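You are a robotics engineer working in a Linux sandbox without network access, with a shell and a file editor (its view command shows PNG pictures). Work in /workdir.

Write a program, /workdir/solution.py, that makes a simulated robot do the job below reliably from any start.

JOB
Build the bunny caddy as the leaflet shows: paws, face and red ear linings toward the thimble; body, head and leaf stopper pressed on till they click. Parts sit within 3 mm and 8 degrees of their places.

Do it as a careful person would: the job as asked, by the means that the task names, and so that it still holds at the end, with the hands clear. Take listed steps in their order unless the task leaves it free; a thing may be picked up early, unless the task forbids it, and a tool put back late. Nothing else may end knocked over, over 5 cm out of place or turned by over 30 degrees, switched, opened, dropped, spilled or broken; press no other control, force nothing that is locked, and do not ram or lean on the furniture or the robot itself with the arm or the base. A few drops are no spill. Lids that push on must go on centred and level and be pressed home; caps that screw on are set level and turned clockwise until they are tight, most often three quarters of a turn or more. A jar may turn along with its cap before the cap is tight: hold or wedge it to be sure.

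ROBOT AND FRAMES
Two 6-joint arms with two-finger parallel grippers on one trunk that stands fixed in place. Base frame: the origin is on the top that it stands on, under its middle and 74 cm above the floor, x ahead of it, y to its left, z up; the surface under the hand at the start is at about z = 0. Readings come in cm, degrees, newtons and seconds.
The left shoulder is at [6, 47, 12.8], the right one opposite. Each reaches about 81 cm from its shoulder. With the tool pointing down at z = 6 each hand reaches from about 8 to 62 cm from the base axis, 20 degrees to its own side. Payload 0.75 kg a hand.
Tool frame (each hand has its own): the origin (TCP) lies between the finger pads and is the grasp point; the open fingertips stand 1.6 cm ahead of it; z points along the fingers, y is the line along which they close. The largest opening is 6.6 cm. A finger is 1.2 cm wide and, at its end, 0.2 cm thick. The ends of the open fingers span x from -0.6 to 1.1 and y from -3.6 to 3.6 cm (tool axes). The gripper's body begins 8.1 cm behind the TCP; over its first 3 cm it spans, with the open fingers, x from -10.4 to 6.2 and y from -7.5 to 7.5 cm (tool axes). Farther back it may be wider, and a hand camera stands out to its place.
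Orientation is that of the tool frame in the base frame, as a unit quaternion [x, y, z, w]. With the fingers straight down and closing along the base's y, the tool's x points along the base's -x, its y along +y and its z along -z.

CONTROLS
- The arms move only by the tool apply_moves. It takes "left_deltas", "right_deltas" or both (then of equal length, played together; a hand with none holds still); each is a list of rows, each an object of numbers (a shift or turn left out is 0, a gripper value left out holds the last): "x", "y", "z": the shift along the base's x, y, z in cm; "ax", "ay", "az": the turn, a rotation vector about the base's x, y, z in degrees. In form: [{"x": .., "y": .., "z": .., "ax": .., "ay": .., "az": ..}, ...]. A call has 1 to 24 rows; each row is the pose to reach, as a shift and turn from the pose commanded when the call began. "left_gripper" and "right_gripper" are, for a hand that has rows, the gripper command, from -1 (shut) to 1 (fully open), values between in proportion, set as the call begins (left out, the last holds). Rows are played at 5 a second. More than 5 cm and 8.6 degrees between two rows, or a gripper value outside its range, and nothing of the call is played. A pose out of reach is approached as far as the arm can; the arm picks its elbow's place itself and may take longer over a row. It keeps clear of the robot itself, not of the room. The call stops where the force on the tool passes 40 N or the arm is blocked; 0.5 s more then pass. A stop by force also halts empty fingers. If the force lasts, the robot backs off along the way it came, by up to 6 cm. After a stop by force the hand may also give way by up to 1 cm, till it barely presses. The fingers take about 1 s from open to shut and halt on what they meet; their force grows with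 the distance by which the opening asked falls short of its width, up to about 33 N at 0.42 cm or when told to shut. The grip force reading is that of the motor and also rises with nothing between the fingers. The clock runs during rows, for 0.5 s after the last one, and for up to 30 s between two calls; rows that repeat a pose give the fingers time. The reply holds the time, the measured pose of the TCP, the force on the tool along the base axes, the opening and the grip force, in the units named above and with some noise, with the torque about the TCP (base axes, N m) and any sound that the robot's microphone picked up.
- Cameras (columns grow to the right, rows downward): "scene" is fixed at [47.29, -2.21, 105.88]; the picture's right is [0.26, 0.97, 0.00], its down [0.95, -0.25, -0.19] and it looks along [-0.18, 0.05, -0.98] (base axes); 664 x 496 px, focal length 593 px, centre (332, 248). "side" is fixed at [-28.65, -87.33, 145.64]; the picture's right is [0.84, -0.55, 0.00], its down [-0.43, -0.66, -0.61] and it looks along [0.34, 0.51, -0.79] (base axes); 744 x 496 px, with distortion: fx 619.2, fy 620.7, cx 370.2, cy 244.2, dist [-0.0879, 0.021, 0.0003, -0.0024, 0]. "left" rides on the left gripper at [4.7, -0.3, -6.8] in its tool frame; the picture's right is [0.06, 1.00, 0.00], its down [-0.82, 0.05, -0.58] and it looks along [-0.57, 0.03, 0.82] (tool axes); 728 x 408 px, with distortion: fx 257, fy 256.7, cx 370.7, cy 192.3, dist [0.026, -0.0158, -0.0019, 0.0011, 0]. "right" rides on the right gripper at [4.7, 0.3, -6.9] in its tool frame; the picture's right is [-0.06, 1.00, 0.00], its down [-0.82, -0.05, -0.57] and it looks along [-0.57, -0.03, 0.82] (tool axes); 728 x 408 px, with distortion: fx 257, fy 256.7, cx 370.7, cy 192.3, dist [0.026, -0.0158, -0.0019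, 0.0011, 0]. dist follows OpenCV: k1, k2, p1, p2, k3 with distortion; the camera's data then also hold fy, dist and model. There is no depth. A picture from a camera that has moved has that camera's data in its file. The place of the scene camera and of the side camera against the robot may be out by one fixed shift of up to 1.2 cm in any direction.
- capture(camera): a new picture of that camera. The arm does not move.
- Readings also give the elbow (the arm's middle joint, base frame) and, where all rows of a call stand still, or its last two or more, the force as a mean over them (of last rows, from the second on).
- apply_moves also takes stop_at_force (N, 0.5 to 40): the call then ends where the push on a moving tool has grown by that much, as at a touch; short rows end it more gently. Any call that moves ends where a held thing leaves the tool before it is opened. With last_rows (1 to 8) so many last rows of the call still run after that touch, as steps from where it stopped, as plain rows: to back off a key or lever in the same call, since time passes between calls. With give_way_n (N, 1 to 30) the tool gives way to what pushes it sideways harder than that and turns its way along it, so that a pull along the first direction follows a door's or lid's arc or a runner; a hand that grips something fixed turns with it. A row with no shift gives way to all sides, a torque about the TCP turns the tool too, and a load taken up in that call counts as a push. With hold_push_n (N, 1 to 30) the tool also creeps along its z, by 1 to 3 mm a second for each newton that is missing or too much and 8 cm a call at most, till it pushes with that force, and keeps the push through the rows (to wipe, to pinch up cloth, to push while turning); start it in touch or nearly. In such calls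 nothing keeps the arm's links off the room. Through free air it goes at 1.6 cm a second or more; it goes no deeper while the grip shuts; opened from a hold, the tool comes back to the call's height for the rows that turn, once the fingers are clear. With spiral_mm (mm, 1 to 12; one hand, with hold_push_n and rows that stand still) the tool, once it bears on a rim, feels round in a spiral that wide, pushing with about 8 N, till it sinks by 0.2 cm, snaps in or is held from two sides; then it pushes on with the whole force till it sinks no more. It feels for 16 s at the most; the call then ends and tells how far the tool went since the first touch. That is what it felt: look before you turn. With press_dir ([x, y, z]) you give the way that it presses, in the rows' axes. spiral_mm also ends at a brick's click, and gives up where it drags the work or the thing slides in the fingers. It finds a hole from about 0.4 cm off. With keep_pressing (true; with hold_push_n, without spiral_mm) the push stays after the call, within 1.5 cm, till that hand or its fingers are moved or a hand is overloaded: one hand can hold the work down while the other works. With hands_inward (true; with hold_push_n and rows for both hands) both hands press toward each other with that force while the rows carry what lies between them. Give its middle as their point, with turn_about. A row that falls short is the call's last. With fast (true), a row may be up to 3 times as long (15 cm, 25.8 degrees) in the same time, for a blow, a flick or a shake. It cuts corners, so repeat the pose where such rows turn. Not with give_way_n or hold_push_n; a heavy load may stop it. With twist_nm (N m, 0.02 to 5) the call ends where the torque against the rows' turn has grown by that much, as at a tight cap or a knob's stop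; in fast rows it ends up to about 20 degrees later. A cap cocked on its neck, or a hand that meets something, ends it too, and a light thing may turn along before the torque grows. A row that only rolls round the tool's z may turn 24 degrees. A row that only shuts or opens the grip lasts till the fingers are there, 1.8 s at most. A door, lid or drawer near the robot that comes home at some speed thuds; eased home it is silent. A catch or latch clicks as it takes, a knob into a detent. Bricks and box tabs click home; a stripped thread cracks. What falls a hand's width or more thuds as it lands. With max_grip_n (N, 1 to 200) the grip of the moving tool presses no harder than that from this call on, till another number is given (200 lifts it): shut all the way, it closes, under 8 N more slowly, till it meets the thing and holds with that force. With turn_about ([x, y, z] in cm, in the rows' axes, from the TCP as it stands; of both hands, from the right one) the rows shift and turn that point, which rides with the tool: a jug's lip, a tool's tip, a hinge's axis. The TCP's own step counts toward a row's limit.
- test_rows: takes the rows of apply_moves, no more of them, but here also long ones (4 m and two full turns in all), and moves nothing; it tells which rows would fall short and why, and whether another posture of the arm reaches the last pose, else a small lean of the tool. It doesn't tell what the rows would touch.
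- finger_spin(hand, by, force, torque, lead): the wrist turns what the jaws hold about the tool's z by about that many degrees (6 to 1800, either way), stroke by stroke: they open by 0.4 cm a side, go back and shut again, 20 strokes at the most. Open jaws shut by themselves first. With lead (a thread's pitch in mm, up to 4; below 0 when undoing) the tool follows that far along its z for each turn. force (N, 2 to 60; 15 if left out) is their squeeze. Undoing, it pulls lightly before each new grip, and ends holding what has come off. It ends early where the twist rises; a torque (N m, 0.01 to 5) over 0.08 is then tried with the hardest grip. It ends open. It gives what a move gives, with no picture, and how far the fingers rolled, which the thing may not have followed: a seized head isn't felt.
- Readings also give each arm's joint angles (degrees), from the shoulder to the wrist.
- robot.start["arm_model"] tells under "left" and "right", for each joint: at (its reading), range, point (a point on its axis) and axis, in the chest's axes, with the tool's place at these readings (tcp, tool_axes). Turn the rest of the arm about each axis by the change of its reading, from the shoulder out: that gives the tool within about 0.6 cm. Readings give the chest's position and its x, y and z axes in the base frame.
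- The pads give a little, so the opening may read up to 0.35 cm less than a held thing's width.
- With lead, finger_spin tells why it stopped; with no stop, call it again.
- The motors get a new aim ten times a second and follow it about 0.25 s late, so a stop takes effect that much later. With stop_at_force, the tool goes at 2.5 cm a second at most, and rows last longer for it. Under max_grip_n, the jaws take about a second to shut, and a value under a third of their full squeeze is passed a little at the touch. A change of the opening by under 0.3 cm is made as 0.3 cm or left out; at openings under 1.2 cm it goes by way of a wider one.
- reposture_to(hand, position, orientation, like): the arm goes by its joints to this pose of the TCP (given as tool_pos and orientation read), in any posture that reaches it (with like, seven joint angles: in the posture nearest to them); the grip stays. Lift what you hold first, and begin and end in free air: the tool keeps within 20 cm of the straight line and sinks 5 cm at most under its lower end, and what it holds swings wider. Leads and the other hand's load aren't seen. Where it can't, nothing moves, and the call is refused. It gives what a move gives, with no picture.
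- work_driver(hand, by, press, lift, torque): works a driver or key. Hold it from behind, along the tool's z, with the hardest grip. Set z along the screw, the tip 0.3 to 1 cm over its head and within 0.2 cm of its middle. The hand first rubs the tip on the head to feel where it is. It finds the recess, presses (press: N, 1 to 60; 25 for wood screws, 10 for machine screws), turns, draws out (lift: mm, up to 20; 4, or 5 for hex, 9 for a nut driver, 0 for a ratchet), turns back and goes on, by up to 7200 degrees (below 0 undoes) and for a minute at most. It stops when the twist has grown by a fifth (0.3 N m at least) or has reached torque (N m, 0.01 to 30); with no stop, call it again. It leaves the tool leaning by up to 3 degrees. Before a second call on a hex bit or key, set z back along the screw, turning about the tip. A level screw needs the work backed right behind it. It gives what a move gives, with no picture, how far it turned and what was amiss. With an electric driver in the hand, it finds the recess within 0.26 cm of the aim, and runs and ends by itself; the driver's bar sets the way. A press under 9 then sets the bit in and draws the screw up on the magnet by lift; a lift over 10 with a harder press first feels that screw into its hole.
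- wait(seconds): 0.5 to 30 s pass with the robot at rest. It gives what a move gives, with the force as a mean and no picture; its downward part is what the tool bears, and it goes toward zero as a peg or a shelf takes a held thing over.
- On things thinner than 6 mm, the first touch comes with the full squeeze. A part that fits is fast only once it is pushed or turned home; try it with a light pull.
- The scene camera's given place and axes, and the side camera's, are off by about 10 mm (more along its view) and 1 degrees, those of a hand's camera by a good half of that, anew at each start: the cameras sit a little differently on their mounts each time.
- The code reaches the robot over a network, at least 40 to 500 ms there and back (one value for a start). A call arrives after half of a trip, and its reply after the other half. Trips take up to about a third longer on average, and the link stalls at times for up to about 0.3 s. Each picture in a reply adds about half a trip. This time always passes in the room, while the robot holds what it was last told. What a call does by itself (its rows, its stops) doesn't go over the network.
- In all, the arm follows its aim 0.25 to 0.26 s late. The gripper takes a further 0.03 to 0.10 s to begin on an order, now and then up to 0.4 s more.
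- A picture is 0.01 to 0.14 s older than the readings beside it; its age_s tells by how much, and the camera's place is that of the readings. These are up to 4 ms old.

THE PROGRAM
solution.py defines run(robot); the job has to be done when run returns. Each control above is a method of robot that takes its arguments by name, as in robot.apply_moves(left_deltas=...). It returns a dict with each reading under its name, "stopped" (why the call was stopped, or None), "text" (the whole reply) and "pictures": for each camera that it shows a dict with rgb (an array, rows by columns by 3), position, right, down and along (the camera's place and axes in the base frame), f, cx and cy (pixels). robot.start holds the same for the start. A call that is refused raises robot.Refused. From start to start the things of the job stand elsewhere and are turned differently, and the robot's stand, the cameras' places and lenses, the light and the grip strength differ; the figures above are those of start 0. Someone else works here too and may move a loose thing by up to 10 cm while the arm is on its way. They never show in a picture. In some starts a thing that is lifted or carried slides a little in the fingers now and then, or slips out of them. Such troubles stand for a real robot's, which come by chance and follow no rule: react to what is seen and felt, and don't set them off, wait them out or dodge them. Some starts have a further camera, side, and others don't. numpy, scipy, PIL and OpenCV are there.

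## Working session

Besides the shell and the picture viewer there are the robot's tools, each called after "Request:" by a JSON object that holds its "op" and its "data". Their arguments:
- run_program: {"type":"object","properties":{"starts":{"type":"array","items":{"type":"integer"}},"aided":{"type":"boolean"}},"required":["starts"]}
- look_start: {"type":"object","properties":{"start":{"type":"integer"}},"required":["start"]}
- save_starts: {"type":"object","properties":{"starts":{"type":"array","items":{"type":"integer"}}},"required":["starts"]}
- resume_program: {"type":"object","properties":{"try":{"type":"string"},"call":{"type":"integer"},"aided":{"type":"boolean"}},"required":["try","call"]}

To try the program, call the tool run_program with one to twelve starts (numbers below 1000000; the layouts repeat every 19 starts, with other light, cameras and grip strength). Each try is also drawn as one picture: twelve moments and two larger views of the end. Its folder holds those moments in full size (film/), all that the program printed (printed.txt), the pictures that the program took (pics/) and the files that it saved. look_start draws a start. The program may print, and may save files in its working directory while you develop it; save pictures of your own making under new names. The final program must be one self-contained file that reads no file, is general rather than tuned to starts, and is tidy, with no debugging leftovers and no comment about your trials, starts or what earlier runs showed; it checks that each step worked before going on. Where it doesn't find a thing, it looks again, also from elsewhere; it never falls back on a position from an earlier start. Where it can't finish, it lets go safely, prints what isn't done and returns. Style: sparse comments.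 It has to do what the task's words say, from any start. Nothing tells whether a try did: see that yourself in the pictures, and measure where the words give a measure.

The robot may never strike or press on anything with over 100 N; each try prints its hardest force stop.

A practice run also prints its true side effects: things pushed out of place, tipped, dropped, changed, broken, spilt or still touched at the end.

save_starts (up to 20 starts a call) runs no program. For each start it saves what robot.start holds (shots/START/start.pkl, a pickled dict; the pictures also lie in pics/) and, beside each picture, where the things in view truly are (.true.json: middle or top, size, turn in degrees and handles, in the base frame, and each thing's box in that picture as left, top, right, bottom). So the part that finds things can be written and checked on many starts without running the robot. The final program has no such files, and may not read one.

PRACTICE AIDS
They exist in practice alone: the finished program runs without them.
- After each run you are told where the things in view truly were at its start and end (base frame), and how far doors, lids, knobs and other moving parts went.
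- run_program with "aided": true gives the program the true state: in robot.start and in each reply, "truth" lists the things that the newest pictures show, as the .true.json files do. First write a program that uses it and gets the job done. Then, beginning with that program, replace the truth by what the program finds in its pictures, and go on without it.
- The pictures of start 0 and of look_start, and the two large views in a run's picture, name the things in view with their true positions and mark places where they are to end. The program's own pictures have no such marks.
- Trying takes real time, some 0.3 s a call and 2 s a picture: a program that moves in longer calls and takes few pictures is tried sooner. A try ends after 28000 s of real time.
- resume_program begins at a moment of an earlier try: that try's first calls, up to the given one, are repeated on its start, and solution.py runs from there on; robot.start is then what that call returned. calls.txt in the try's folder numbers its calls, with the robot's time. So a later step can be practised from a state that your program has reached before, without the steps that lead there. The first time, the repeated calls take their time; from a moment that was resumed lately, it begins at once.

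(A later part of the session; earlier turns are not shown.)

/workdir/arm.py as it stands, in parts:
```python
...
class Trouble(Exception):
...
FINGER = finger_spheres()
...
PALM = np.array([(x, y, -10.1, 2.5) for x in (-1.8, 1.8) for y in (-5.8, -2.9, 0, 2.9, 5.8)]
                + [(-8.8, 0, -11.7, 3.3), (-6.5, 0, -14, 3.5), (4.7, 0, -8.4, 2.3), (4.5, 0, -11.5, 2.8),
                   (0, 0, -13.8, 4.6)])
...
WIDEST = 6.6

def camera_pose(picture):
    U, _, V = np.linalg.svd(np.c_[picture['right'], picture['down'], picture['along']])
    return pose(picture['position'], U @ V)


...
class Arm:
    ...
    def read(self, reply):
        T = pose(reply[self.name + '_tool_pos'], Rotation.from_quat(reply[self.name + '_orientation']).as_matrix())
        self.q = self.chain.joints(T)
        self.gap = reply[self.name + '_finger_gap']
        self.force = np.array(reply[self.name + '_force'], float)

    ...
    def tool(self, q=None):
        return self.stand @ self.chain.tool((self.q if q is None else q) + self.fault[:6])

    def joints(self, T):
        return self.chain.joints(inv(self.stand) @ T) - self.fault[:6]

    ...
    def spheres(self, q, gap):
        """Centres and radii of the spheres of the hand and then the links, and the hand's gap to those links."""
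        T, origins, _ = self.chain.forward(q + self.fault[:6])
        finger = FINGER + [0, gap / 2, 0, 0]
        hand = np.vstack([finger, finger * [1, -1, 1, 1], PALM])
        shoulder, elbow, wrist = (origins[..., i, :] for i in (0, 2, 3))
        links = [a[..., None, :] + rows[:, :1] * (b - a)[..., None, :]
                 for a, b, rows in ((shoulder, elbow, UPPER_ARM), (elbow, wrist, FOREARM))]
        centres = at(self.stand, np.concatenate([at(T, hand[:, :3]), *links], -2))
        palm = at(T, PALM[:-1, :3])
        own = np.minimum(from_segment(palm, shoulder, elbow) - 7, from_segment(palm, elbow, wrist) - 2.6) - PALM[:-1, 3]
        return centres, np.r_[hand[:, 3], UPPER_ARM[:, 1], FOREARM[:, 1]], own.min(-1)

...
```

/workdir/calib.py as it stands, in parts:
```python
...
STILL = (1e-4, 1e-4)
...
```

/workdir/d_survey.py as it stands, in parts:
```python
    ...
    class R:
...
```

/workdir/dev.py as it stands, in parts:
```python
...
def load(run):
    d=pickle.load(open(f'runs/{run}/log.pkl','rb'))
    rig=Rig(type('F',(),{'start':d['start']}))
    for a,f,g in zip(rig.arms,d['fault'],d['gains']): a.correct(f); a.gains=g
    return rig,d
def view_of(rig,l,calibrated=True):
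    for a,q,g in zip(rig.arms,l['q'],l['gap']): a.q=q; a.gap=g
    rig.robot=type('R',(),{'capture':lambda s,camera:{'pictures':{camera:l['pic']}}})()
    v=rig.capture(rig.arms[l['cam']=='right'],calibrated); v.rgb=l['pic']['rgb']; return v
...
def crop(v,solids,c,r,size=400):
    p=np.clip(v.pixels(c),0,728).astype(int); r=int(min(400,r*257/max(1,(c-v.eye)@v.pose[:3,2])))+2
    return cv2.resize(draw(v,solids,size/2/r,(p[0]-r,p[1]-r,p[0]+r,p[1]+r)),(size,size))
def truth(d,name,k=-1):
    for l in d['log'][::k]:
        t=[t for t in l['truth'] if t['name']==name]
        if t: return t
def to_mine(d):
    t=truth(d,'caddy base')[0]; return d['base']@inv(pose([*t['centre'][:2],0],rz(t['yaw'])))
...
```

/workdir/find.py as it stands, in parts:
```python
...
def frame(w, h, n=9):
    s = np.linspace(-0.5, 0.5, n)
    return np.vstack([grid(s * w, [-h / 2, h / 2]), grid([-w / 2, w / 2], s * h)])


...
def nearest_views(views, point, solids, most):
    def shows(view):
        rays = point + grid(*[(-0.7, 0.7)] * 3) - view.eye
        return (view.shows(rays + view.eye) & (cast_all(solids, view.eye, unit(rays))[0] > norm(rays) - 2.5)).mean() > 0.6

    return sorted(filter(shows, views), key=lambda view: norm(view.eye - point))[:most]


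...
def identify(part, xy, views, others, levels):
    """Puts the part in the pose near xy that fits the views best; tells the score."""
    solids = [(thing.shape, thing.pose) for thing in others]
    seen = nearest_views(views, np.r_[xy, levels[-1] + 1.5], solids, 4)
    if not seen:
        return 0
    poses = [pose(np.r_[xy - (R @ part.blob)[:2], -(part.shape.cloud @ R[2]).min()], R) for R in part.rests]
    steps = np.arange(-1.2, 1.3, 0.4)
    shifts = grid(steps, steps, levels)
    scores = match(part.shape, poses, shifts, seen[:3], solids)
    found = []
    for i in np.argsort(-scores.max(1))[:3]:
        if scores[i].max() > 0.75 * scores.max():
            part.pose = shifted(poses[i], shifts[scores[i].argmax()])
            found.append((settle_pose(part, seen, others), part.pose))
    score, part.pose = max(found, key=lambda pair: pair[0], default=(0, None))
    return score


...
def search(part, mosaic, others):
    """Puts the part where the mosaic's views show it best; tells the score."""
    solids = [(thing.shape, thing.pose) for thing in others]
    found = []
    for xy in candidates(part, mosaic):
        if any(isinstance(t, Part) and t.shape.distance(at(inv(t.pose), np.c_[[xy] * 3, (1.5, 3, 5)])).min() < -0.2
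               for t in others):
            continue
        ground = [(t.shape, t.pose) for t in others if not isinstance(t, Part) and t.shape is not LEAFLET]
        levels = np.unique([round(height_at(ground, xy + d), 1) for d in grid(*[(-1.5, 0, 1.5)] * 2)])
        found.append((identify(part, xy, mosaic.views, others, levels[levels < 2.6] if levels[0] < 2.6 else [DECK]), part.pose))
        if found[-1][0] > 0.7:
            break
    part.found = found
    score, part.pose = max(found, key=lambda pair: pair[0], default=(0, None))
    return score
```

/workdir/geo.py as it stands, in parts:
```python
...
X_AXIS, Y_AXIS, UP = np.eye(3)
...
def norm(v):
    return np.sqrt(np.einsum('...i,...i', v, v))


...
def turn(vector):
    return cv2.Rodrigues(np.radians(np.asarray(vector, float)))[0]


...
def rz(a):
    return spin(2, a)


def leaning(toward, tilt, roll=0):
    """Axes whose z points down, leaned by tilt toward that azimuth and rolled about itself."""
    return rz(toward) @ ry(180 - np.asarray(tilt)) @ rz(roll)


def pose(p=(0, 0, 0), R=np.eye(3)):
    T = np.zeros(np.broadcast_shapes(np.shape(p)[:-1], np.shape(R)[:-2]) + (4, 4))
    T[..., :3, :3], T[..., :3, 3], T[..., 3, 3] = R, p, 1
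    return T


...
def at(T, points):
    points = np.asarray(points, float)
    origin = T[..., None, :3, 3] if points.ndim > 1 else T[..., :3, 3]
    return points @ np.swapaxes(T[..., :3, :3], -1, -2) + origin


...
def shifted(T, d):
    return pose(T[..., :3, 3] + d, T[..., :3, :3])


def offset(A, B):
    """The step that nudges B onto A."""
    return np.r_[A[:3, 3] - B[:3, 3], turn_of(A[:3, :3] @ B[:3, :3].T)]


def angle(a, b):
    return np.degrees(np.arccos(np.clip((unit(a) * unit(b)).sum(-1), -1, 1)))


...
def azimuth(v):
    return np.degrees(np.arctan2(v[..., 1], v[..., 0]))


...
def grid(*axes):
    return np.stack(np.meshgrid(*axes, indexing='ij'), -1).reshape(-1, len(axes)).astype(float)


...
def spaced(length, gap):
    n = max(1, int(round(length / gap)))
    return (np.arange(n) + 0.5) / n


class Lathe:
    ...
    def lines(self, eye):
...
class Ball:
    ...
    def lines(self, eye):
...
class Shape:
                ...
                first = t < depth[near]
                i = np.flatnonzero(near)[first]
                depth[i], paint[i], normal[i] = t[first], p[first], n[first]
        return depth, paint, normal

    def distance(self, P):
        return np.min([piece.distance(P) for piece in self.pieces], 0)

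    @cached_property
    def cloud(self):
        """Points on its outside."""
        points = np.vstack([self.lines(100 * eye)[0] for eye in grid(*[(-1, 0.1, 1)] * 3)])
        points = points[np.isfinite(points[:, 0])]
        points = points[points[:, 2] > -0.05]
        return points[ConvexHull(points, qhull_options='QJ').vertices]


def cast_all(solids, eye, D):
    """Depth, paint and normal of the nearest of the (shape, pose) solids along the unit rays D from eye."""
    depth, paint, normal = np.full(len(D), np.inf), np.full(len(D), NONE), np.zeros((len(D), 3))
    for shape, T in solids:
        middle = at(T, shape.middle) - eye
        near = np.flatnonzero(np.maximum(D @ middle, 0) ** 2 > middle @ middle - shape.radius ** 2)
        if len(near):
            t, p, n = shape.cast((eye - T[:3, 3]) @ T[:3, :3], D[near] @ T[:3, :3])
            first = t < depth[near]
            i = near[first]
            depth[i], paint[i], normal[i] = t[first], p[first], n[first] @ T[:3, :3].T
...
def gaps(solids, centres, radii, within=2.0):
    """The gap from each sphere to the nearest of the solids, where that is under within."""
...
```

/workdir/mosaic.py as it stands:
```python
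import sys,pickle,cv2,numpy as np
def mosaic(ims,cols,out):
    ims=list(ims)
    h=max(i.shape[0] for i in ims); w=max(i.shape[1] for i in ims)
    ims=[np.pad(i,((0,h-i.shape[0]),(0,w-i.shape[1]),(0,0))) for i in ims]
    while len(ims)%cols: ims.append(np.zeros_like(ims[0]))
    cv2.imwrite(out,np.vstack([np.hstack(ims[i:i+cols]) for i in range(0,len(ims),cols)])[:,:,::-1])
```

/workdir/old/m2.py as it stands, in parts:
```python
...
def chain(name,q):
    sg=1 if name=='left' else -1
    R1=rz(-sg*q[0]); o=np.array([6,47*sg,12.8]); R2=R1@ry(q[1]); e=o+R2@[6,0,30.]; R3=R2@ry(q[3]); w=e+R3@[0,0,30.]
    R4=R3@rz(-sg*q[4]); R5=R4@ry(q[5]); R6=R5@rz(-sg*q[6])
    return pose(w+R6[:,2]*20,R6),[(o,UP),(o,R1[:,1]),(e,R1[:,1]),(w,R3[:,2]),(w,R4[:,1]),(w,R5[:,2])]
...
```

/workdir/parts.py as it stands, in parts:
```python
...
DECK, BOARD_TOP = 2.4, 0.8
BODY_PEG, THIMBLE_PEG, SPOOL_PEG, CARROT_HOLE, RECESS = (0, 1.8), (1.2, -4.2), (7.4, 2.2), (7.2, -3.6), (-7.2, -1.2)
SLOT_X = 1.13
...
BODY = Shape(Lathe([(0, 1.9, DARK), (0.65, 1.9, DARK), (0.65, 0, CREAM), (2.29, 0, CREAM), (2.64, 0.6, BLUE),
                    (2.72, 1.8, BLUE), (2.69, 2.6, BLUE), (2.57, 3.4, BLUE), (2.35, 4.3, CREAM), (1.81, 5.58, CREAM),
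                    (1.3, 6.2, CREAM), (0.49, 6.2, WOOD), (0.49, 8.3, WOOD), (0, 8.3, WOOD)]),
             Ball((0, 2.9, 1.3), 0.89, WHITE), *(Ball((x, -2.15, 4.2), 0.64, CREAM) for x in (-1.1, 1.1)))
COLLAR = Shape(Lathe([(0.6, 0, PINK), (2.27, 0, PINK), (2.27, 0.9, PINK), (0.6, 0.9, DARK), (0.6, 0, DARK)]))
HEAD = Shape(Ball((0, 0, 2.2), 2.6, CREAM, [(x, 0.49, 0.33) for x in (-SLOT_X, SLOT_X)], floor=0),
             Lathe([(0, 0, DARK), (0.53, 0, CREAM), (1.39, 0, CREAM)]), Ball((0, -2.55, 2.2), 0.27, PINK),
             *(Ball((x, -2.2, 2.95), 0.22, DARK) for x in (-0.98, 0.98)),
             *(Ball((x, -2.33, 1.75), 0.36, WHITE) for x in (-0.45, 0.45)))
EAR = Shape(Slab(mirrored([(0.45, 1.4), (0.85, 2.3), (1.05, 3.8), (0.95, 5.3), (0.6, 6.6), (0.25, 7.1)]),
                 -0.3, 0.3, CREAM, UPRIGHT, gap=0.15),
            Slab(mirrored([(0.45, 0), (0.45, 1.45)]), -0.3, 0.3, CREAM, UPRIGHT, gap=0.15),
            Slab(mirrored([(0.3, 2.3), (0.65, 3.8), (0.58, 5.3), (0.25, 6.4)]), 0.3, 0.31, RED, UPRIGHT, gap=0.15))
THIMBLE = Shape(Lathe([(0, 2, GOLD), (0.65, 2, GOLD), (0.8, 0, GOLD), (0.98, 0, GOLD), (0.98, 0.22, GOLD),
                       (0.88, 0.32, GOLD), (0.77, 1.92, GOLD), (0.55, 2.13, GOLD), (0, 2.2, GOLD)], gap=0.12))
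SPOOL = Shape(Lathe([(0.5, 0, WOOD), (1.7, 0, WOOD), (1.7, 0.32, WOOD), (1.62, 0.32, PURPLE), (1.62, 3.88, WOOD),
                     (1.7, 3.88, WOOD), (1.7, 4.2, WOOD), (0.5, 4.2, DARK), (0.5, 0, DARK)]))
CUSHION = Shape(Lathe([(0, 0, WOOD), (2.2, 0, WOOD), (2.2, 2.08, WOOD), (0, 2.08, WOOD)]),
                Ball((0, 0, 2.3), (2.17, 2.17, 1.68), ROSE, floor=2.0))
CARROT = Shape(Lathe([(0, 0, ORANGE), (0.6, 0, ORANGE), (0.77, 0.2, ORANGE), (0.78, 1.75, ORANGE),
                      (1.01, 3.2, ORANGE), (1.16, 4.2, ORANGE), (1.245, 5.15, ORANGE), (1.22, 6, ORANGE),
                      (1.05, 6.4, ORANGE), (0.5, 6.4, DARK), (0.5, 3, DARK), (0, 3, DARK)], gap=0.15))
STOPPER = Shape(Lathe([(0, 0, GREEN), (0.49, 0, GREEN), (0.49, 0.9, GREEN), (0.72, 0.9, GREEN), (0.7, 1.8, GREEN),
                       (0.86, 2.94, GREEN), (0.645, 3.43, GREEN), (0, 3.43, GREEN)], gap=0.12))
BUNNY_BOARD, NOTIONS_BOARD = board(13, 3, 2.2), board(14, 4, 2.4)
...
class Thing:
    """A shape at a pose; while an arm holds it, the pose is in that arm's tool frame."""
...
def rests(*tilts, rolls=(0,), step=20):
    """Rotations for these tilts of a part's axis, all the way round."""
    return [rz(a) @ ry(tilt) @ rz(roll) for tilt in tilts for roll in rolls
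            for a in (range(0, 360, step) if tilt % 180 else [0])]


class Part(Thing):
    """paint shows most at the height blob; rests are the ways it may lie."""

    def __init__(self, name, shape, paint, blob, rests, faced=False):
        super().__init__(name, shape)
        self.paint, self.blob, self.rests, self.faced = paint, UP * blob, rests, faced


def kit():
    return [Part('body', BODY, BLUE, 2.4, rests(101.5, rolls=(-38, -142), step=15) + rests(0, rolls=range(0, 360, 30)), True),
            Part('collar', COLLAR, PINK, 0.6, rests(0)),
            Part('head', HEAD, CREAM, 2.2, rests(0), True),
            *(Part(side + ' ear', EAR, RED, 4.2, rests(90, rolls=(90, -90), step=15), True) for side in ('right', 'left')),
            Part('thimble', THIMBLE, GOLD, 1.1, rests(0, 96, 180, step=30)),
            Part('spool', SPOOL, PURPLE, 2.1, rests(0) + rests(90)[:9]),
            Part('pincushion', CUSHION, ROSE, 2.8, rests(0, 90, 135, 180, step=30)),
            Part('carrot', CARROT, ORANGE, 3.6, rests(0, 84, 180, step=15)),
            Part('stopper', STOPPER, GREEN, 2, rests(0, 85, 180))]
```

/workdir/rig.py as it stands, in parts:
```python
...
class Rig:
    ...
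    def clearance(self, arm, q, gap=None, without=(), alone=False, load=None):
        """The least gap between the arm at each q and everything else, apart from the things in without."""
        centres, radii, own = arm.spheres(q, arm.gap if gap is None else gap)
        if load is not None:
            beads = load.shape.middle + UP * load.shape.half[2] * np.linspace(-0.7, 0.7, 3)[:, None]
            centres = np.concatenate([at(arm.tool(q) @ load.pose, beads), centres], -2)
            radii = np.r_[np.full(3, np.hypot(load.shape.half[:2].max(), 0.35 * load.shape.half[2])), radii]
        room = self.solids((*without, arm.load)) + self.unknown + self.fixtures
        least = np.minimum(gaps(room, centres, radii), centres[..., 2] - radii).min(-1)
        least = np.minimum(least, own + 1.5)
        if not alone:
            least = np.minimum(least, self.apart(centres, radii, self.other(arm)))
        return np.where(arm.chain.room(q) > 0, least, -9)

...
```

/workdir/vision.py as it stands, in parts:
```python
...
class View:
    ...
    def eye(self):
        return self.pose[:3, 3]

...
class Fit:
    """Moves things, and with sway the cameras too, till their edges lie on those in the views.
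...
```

View /workdir/view/a.png

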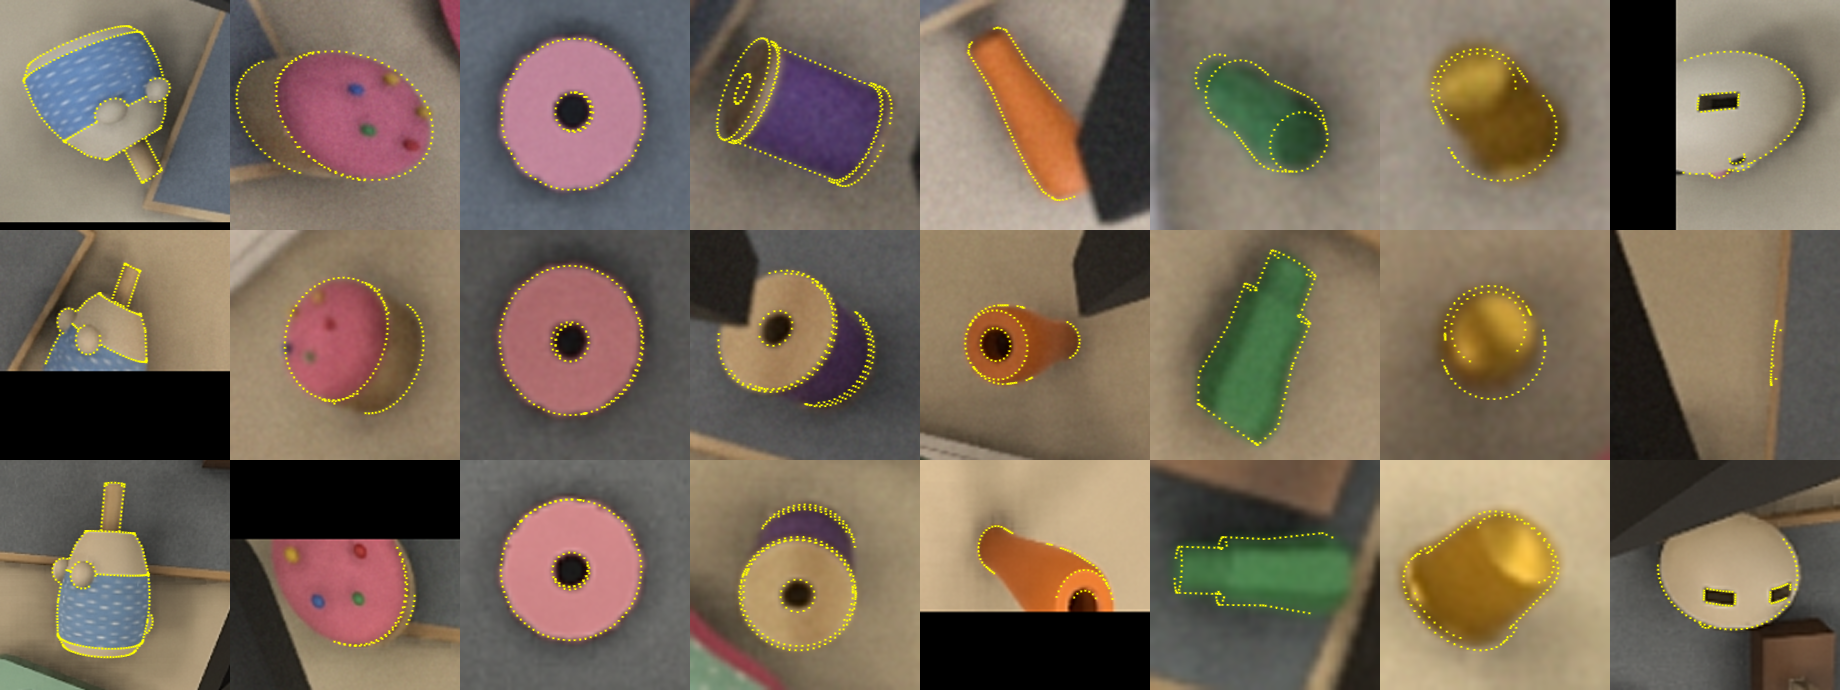

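```bash
cd /workdir && cat > t3.py <<'EOF'
from dev import *
from find import *
O=pickle.load(open('t2.pkl','rb')); ims=[]; G=[]
for run in ('008_start0','008_start1','008_start2'):
    rig,d=load(run); V=[view_of(rig,l) for l in d['log']]; M=to_mine(d)
    B=[T for n,T,b in O[run] if b][0]; board=Thing('board',BUNNY_BOARD,B)
    print([(t['centre'],t['yaw'],t['tilt'],t['size']) for t in truth(d,'wooden ear')], azimuth(B[:3,0]))
    for x in(-3.5,3.5):
        e=Thing('ear',EAR,B@pose([x,7,0.8])); c=at(e.pose,EAR.middle)
        vs=nearest_views(V,c,[],5)
        f=Fit({e:np.array([.3,.3,.1,2,2,5])},vs,[board],(6,4,3,2),STILL); print(round(f.score[e],2),offset(e.pose,B@pose([x,7,.8])))
        G.append([vs,e.pose,[(BUNNY_BOARD,B)]])
        for v in vs[:3]: ims.append(crop(v,[(EAR,e.pose),(BUNNY_BOARD,B)],c,4.2,300))
mosaic(ims,6,'view/a.png')
EOF
OMP_NUM_THREADS=1 python t3.py
```

```text
[([43.4, 28.1, 4.4], -86.0, 0, [2.1, 0.6, 7.1]), ([43.9, 21.1, 4.4], -86.0, 0, [2.1, 0.6, 7.1])] -86.38666690970935
0.33 [-0.06  0.04  0.05  0.07 -0.11  4.72]
0.34 [-0.04  0.03  0.05  0.56  0.41  0.28]
[([37.2, 37.4, 4.4], -85.0, 0, [2.1, 0.6, 7.1]), ([37.8, 30.4, 4.4], -85.0, 0, [2.1, 0.6, 7.1])] -84.30485745570971
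0.39 [-0.02 -0.03  0.12 -0.18  0.37  0.59]
0.39 [ 0.02 -0.    0.12 -0.17  0.15 -1.87]
[([41.7, 33.9, 4.4], -89.0, 0, [2.1, 0.6, 7.1]), ([41.8, 26.9, 4.4], -89.0, 0, [2.1, 0.6, 7.1])] -88.95156587743013
0.33 [-0.05  0.14  0.05  1.22 -0.36  0.51]
0.37 [-0.06  0.07  0.02  0.55 -0.13 -0.33]
```

View /workdir/view/a.png

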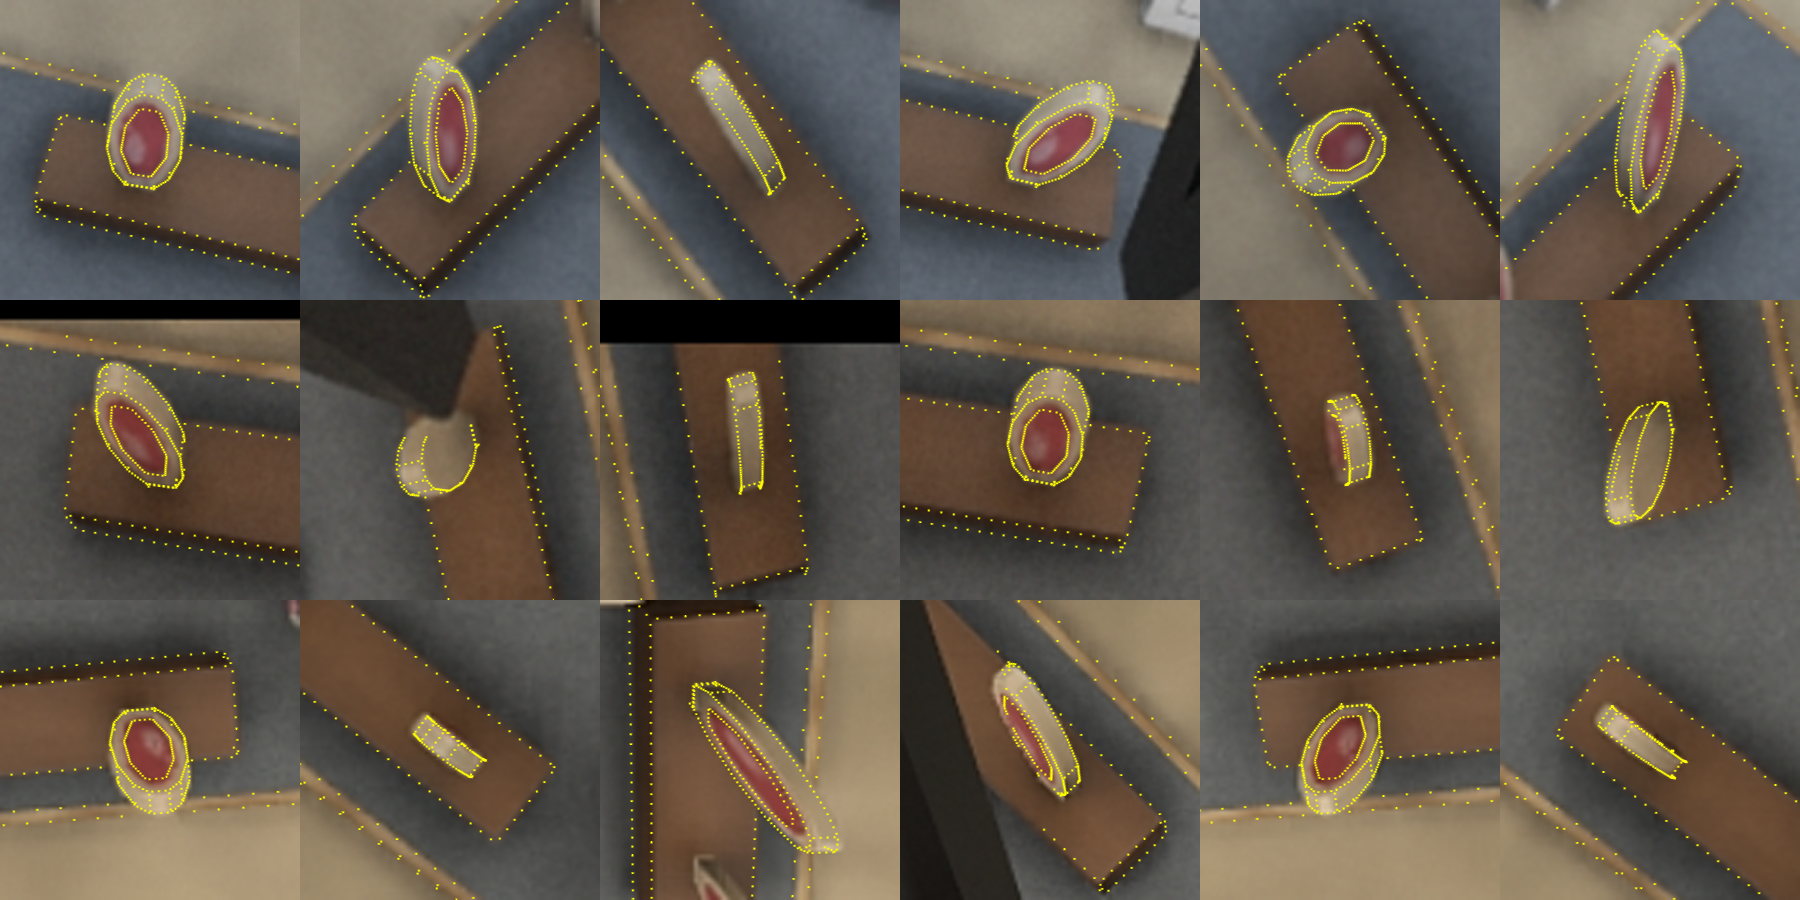

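```bash
cd /workdir && python - <<'EOF'
import re
s=open('parts.py').read()
i=s.index('class Part(Thing):')
s=s[:i]+'''class Part(Thing):
    """A loose part.

    paint shows most at the height blob, rests are the ways it may lie, and holds the heights and widths at
    which it is gripped. It ends at seat in the frame of the thing it goes on, after sliding in by depth.
    """

    def __init__(self, name, shape, paint, blob, rests, holds, on, seat, depth, faced=False, clicks=False):
        super().__init__(name, shape)
        self.paint, self.blob, self.rests, self.holds = paint, UP * blob, rests, holds
        self.on, self.seat, self.depth, self.faced, self.clicks = on, pose(seat), depth, faced, clicks

    @property
    def goal(self):
        return self.on.pose @ self.seat

    def resting(self, xy, R, level=0):
        return pose(np.r_[xy - (R @ self.blob)[:2], level - (self.shape.cloud @ R[2]).min()], R)


def kit(base):
    """The parts in the leaflet's order."""
    body = Part('body', BODY, BLUE, 2.4, rests(0, rolls=range(0, 360, 30)) + rests(101.5, rolls=(-38, -142), step=15),
                [(1.9, 5.44), (2.6, 5.4)], base, (*BODY_PEG, DECK), 1.7, faced=True, clicks=True)
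    collar = Part('collar', COLLAR, PINK, 0.6, rests(0), [(0.5, 4.54)], body, (0, 0, 6.2), 2.1)
    head = Part('head', HEAD, CREAM, 2.2, rests(0), [(2.2, 5.2)], body, (0, 0, 7.1), 1.2, faced=True, clicks=True)
    ears = [Part(name, EAR, RED, 4.2, rests(90, rolls=(90, -90), step=15), [(4.6, 0.6), (5.6, 0.6)],
                 head, (x, 0, 3.3), 1.4, faced=True) for name, x in (('right ear', SLOT_X), ('left ear', -SLOT_X))]
    thimble = Part('thimble', THIMBLE, GOLD, 1.1, rests(0, 96, 180, step=30), [(1.0, 1.67), (1.4, 1.62)],
                   base, (*THIMBLE_PEG, DECK), 1.5)
    spool = Part('spool', SPOOL, PURPLE, 2.1, rests(0) + rests(90)[:9], [(2.1, 3.3), (2.9, 3.3)],
                 base, (*SPOOL_PEG, DECK), 4.9)
    cushion = Part('pincushion', CUSHION, ROSE, 2.8, rests(0, 90, 135, 180, step=30), [(1.5, 4.4)],
                   base, (*RECESS, 1.8), 0.6)
    carrot = Part('carrot', CARROT, ORANGE, 3.6, rests(0, 84, 180, step=15), [(4.7, 2.42), (5.4, 2.48)],
                  base, (*CARROT_HOLE, 0.6), 1.8)
    stopper = Part('leaf stopper', STOPPER, GREEN, 2, rests(0, 85, 180), [(2.1, 1.5), (2.6, 1.62)],
                   carrot, (0, 0, 5.5), 0.9, clicks=True)
    return [body, collar, head, *ears, thimble, spool, cushion, carrot, stopper]
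'''
open('parts.py','w').write(s)

s=open('geo.py').read()
s=s.replace('''    @cached_property
    def cloud(self):
        """Points on its outside."""
        points = np.vstack([self.lines(100 * eye)[0] for eye in grid(*[(-1, 0.1, 1)] * 3)])
        points = points[np.isfinite(points[:, 0])]
        points = points[points[:, 2] > -0.05]
        return points[ConvexHull(points, qhull_options='QJ').vertices]
''','''    @cached_property
    def skin(self):
        points = np.vstack([self.lines(100 * eye)[0] for eye in grid(*[(-1, 0.1, 1)] * 3)])
        points = points[np.isfinite(points[:, 0])]
        return points[points[:, 2] > -0.05]

    @cached_property
    def cloud(self):
        """The corners of its convex hull."""
        return self.skin[ConvexHull(self.skin, qhull_options='QJ').vertices]

    @cached_property
    def beads(self):
        """Centres and radii of spheres along its axis that together contain it."""
        centres = UP * self.high[2] * spaced(1.6 * self.half[2], self.half[0])[:, None]
        distances = norm(self.skin[:, None] - centres)
        nearest = distances.argmin(1)[:, None] == np.arange(len(centres))
        return centres, (distances * nearest).max(0)
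''')
open('geo.py','w').write(s)

s=open('rig.py').read()
s=s.replace('''            beads = load.shape.middle + UP * load.shape.half[2] * np.linspace(-0.7, 0.7, 3)[:, None]
            centres = np.concatenate([at(arm.tool(q) @ load.pose, beads), centres], -2)
            radii = np.r_[np.full(3, np.hypot(load.shape.half[:2].max(), 0.35 * load.shape.half[2])), radii]
''','''            beads, sizes = load.shape.beads
            centres = np.concatenate([at(arm.tool(q) @ load.pose, beads), centres], -2)
            radii = np.r_[sizes, radii]
''')
open('rig.py','w').write(s)
s=open('find.py').read()
s=s.replace("    poses = [pose(np.r_[xy - (R @ part.blob)[:2], -(part.shape.cloud @ R[2]).min()], R) for R in part.rests]\n","    poses = [part.resting(xy, R) for R in part.rests]\n")
s=s.replace("    part.found = found\n","")
open('find.py','w').write(s)
EOF
cat > grip.py <<'EOF'
from find import *


# ---------------------------------------------------------------- choosing a grip

STANDOFF, LIFT, PAD_X = 4.0, 3.5, 0.25


def levelled(T):
    """T turned about its own axis so that its y lies level."""
    return T @ pose(R=rz(azimuth(T[2, :3])))


class Grips:
    """Tool poses in a part's frame. Rows are kinds of grip; columns are turns that look alike on a round part."""

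    def __init__(self, rig, part):
        self.rig, self.part = rig, part
        turns = (0, 180) if part.shape is EAR else np.arange(0, 360, 10 if part.shape is BODY else 15)
        rolls = np.arange(0, 360, 30 if part.shape is HEAD else 180)
        tilts = np.arange(0, 151, 12 if part.shape is HEAD else 4 if part.shape is EAR else 7.5)
        depths = (0.3,) if part.shape is HEAD else (0.3, 0.8, 1.25)
        hold, depth, tilt, roll, toward = grid(range(len(part.holds)), depths, tilts, rolls, turns).T
        height, width = np.array(part.holds)[hold.astype(int)].T
        poses = pose(UP * height[:, None], leaning(toward, tilt, roll)) @ pose(-PAD_X * X_AXIS - UP * depth[:, None])
        self.width = width.max()
        self.opening, self.release = (min(WIDEST, self.width + more) for more in (1.8, 1.2))
        fits = np.ones(len(poses), bool)
        for gap, back, least in ((self.width + 0.3, 0, -0.05), (self.release, 1.5, 0.2), (self.release, 3, 0.2)):
            hand = hand_spheres(gap)
            fits &= gaps([(part.shape, np.eye(4))], at(poses, hand[:, :3] - UP * back), hand[:, 3]).min(1) > least
        columns = 1 if part.faced else len(turns)
        self.poses, self.fits = poses.reshape(-1, columns, 4, 4), fits.reshape(-1, columns)
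        self.depth, self.height = depth[::columns], height[::columns]

    def rate(self, arm, T, kinds=True, seating=False):
        """How well each kind of grip suits the arm with the part at T, and the tool pose of its best turn."""
        part = self.part
        tools = (T if part.faced else levelled(T)) @ self.poses
        tilt = angle(tools[..., :3, 2], -UP)
        valid = self.fits & np.reshape(kinds, (-1, 1)) & (tilt < (95 if T[2, 3] > 5 else 62))
        valid &= np.abs(tools[..., 2, 1]) < 0.45
        rise = LIFT + part.depth * seating
        ways = np.stack([tools[valid], tools[valid] @ pose(-UP * STANDOFF), shifted(tools[valid], UP * rise)], 1)
        q = arm.joints(ways)
        room = arm.chain.room(q).min(1)
        free = (room > 2) & (np.abs(q - q[:, :1]).max((1, 2)) < 50)
        clear = np.full(len(q), -1.0)
        gap = self.release if seating else self.opening
        for k in range(3):
            found = self.rig.clearance(arm, q[free, k], gap, (part,), alone=True)
            clear[free] = np.minimum(found, clear[free]) if k else found
            free &= clear > 0.08
        score = np.full(valid.shape, -np.inf)
        score[valid] = np.where(free, 2.5 * np.minimum(clear - 0.6, 0) + np.minimum(room / 25 - 1, 0), -np.inf)
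        score -= (tilt / (45 if seating else 60)) ** 2 + 2 * np.abs(tools[..., 2, 1]) + 0.3 * self.depth[:, None]
        best, rows = score.argmax(1), np.arange(len(score))
        return score[rows, best], tools[rows, best]


class Move:
    """One carry: the arm, its tool pose at the pick, the part's pose at the end, and how good that is."""

    def __init__(self, grips, arm, here, there, seating):
        total = here[0] + there[0]
        self.kind = total.argmax()
        self.arm, self.score, self.seating = arm, total[self.kind], seating
        self.pick, self.place = here[1][self.kind], there[1][self.kind]


def plan(grips, spots):
    """The next carry: to the seat if one grip serves well, else to a resting place from which one does."""
    part, arms = grips.part, grips.rig.arms
    here = [grips.rate(arm, part.pose) for arm in arms]
    seat = [grips.rate(arm, part.goal, seating=True) for arm in arms]

    def link(a, b, seating=False):
        return max((Move(grips, *args, seating) for args in zip(arms, a, b)), key=lambda move: move.score)

    best = link(here, seat, True)
    best_score = best.score
    if best_score > -4.5:
        return best
    stops = []
    for xy in spots():
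        stops += [[grips.rate(arm, part.resting(xy, R)) for arm in arms] for R in stable(part)]
        for stop in stops[-len(stable(part)):]:
            first = link(here, stop)
            score = 0.4 * first.score + link(stop, seat).score - 1
            if score > best_score:
                best, best_score = first, score
        if best_score > -4.5:
            break
    if best_score == -np.inf:
        onward = [link(stop, seat).score for stop in stops]
        for stop in stops:
            first = link(here, stop)
            if first.score > -np.inf:
                score = first.score + max(link(stop, second).score + rest for second, rest in zip(stops, onward))
                if score > best_score:
                    best, best_score = first, score
    if best_score == -np.inf:
        raise Trouble(f'no grip found for the {part.name}')
    return best


def stable(part):
    """The ways in which a part may be put down."""
    upright = rests(0, rolls=range(0, 360, 45) if part.faced else (0,))
    if part.shape is HEAD:
        return upright + rests(60, rolls=(0, 180), step=60)
    lying = {BODY: rests(101.5, rolls=(-38, -142), step=45), THIMBLE: rests(95, step=30), SPOOL: rests(90, step=30),
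             CUSHION: rests(90, step=30), CARROT: rests(85, step=30), STOPPER: rests(85, step=30)}.get(part.shape, [])
    return lying if part.shape in (CARROT, STOPPER, EAR) else upright + lying
EOF
python - <<'EOF'
s=open('/workdir/arm.py').read()
s=s.replace('''def camera_pose(picture):''','''def hand_spheres(gap):
    finger = FINGER + [0, gap / 2, 0, 0]
    return np.vstack([finger, finger * [1, -1, 1, 1], PALM])


def camera_pose(picture):''')
s=s.replace('''        finger = FINGER + [0, gap / 2, 0, 0]
        hand = np.vstack([finger, finger * [1, -1, 1, 1], PALM])
        shoulder, elbow''','''        hand = hand_spheres(gap)
        shoulder, elbow''')
open('/workdir/arm.py','w').write(s)
EOF
cat shots/0/pics/*scene.true.json 2>/dev/null | head -c 900; ls shots/0 shots/0/pics
```

```text
{"time_s": 0.0, "things": [{"name": "caddy base", "centre": [29.5, -3.6, 3.7], "size": [21.6, 13.2, 7.3], "yaw": -82.0, "tilt": 0, "foot_top_z": [0.0, 7.3], "box": [249, 195, 372, 302]}, {"name": "bunny collar", "centre": [35.1, 24.5, 1.3], "size": [4.6, 4.6, 0.9], "yaw": -86.0, "tilt": 0, "foot_top_z": [0.8, 1.7], "box": [454, 223, 478, 248]}, {"name": "wooden ear", "centre": [43.4, 28.1, 4.4], "size": [2.1, 0.6, 7.1], "yaw": -86.0, "tilt": 0, "foot_top_z": [0.8, 7.9], "box": [496, 267, 512, 276]}, {"name": "wooden ear", "centre": [43.9, 21.1, 4.4], "size": [2.1, 0.6, 7.1], "yaw": -86.0, "tilt": 0, "foot_top_z": [0.8, 7.9]}, {"name": "pincushion", "centre": [26.7, -42.3, 2.8], "size": [4.4, 4.4, 4.0], "yaw": -33.0, "tilt": 0, "foot_top_z": [0.8, 4.8], "box": [76, 278, 107, 304]}, {"name": "wooden spool", "centre": [50.2, -29.3, 1.6], "size": [3.4, 3.2, 4.2], "yaw": -82.0, "tilt": 90, "fshots/0:
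pics
start.pkl

shots/0/pics:
000_left.json
000_left.png
000_left.true.json
000_right.json
000_right.png
000_right.true.json
000_scene.json
000_scene.png
000_scene.true.json
000_side.json
000_side.png
000_side.true.json
```

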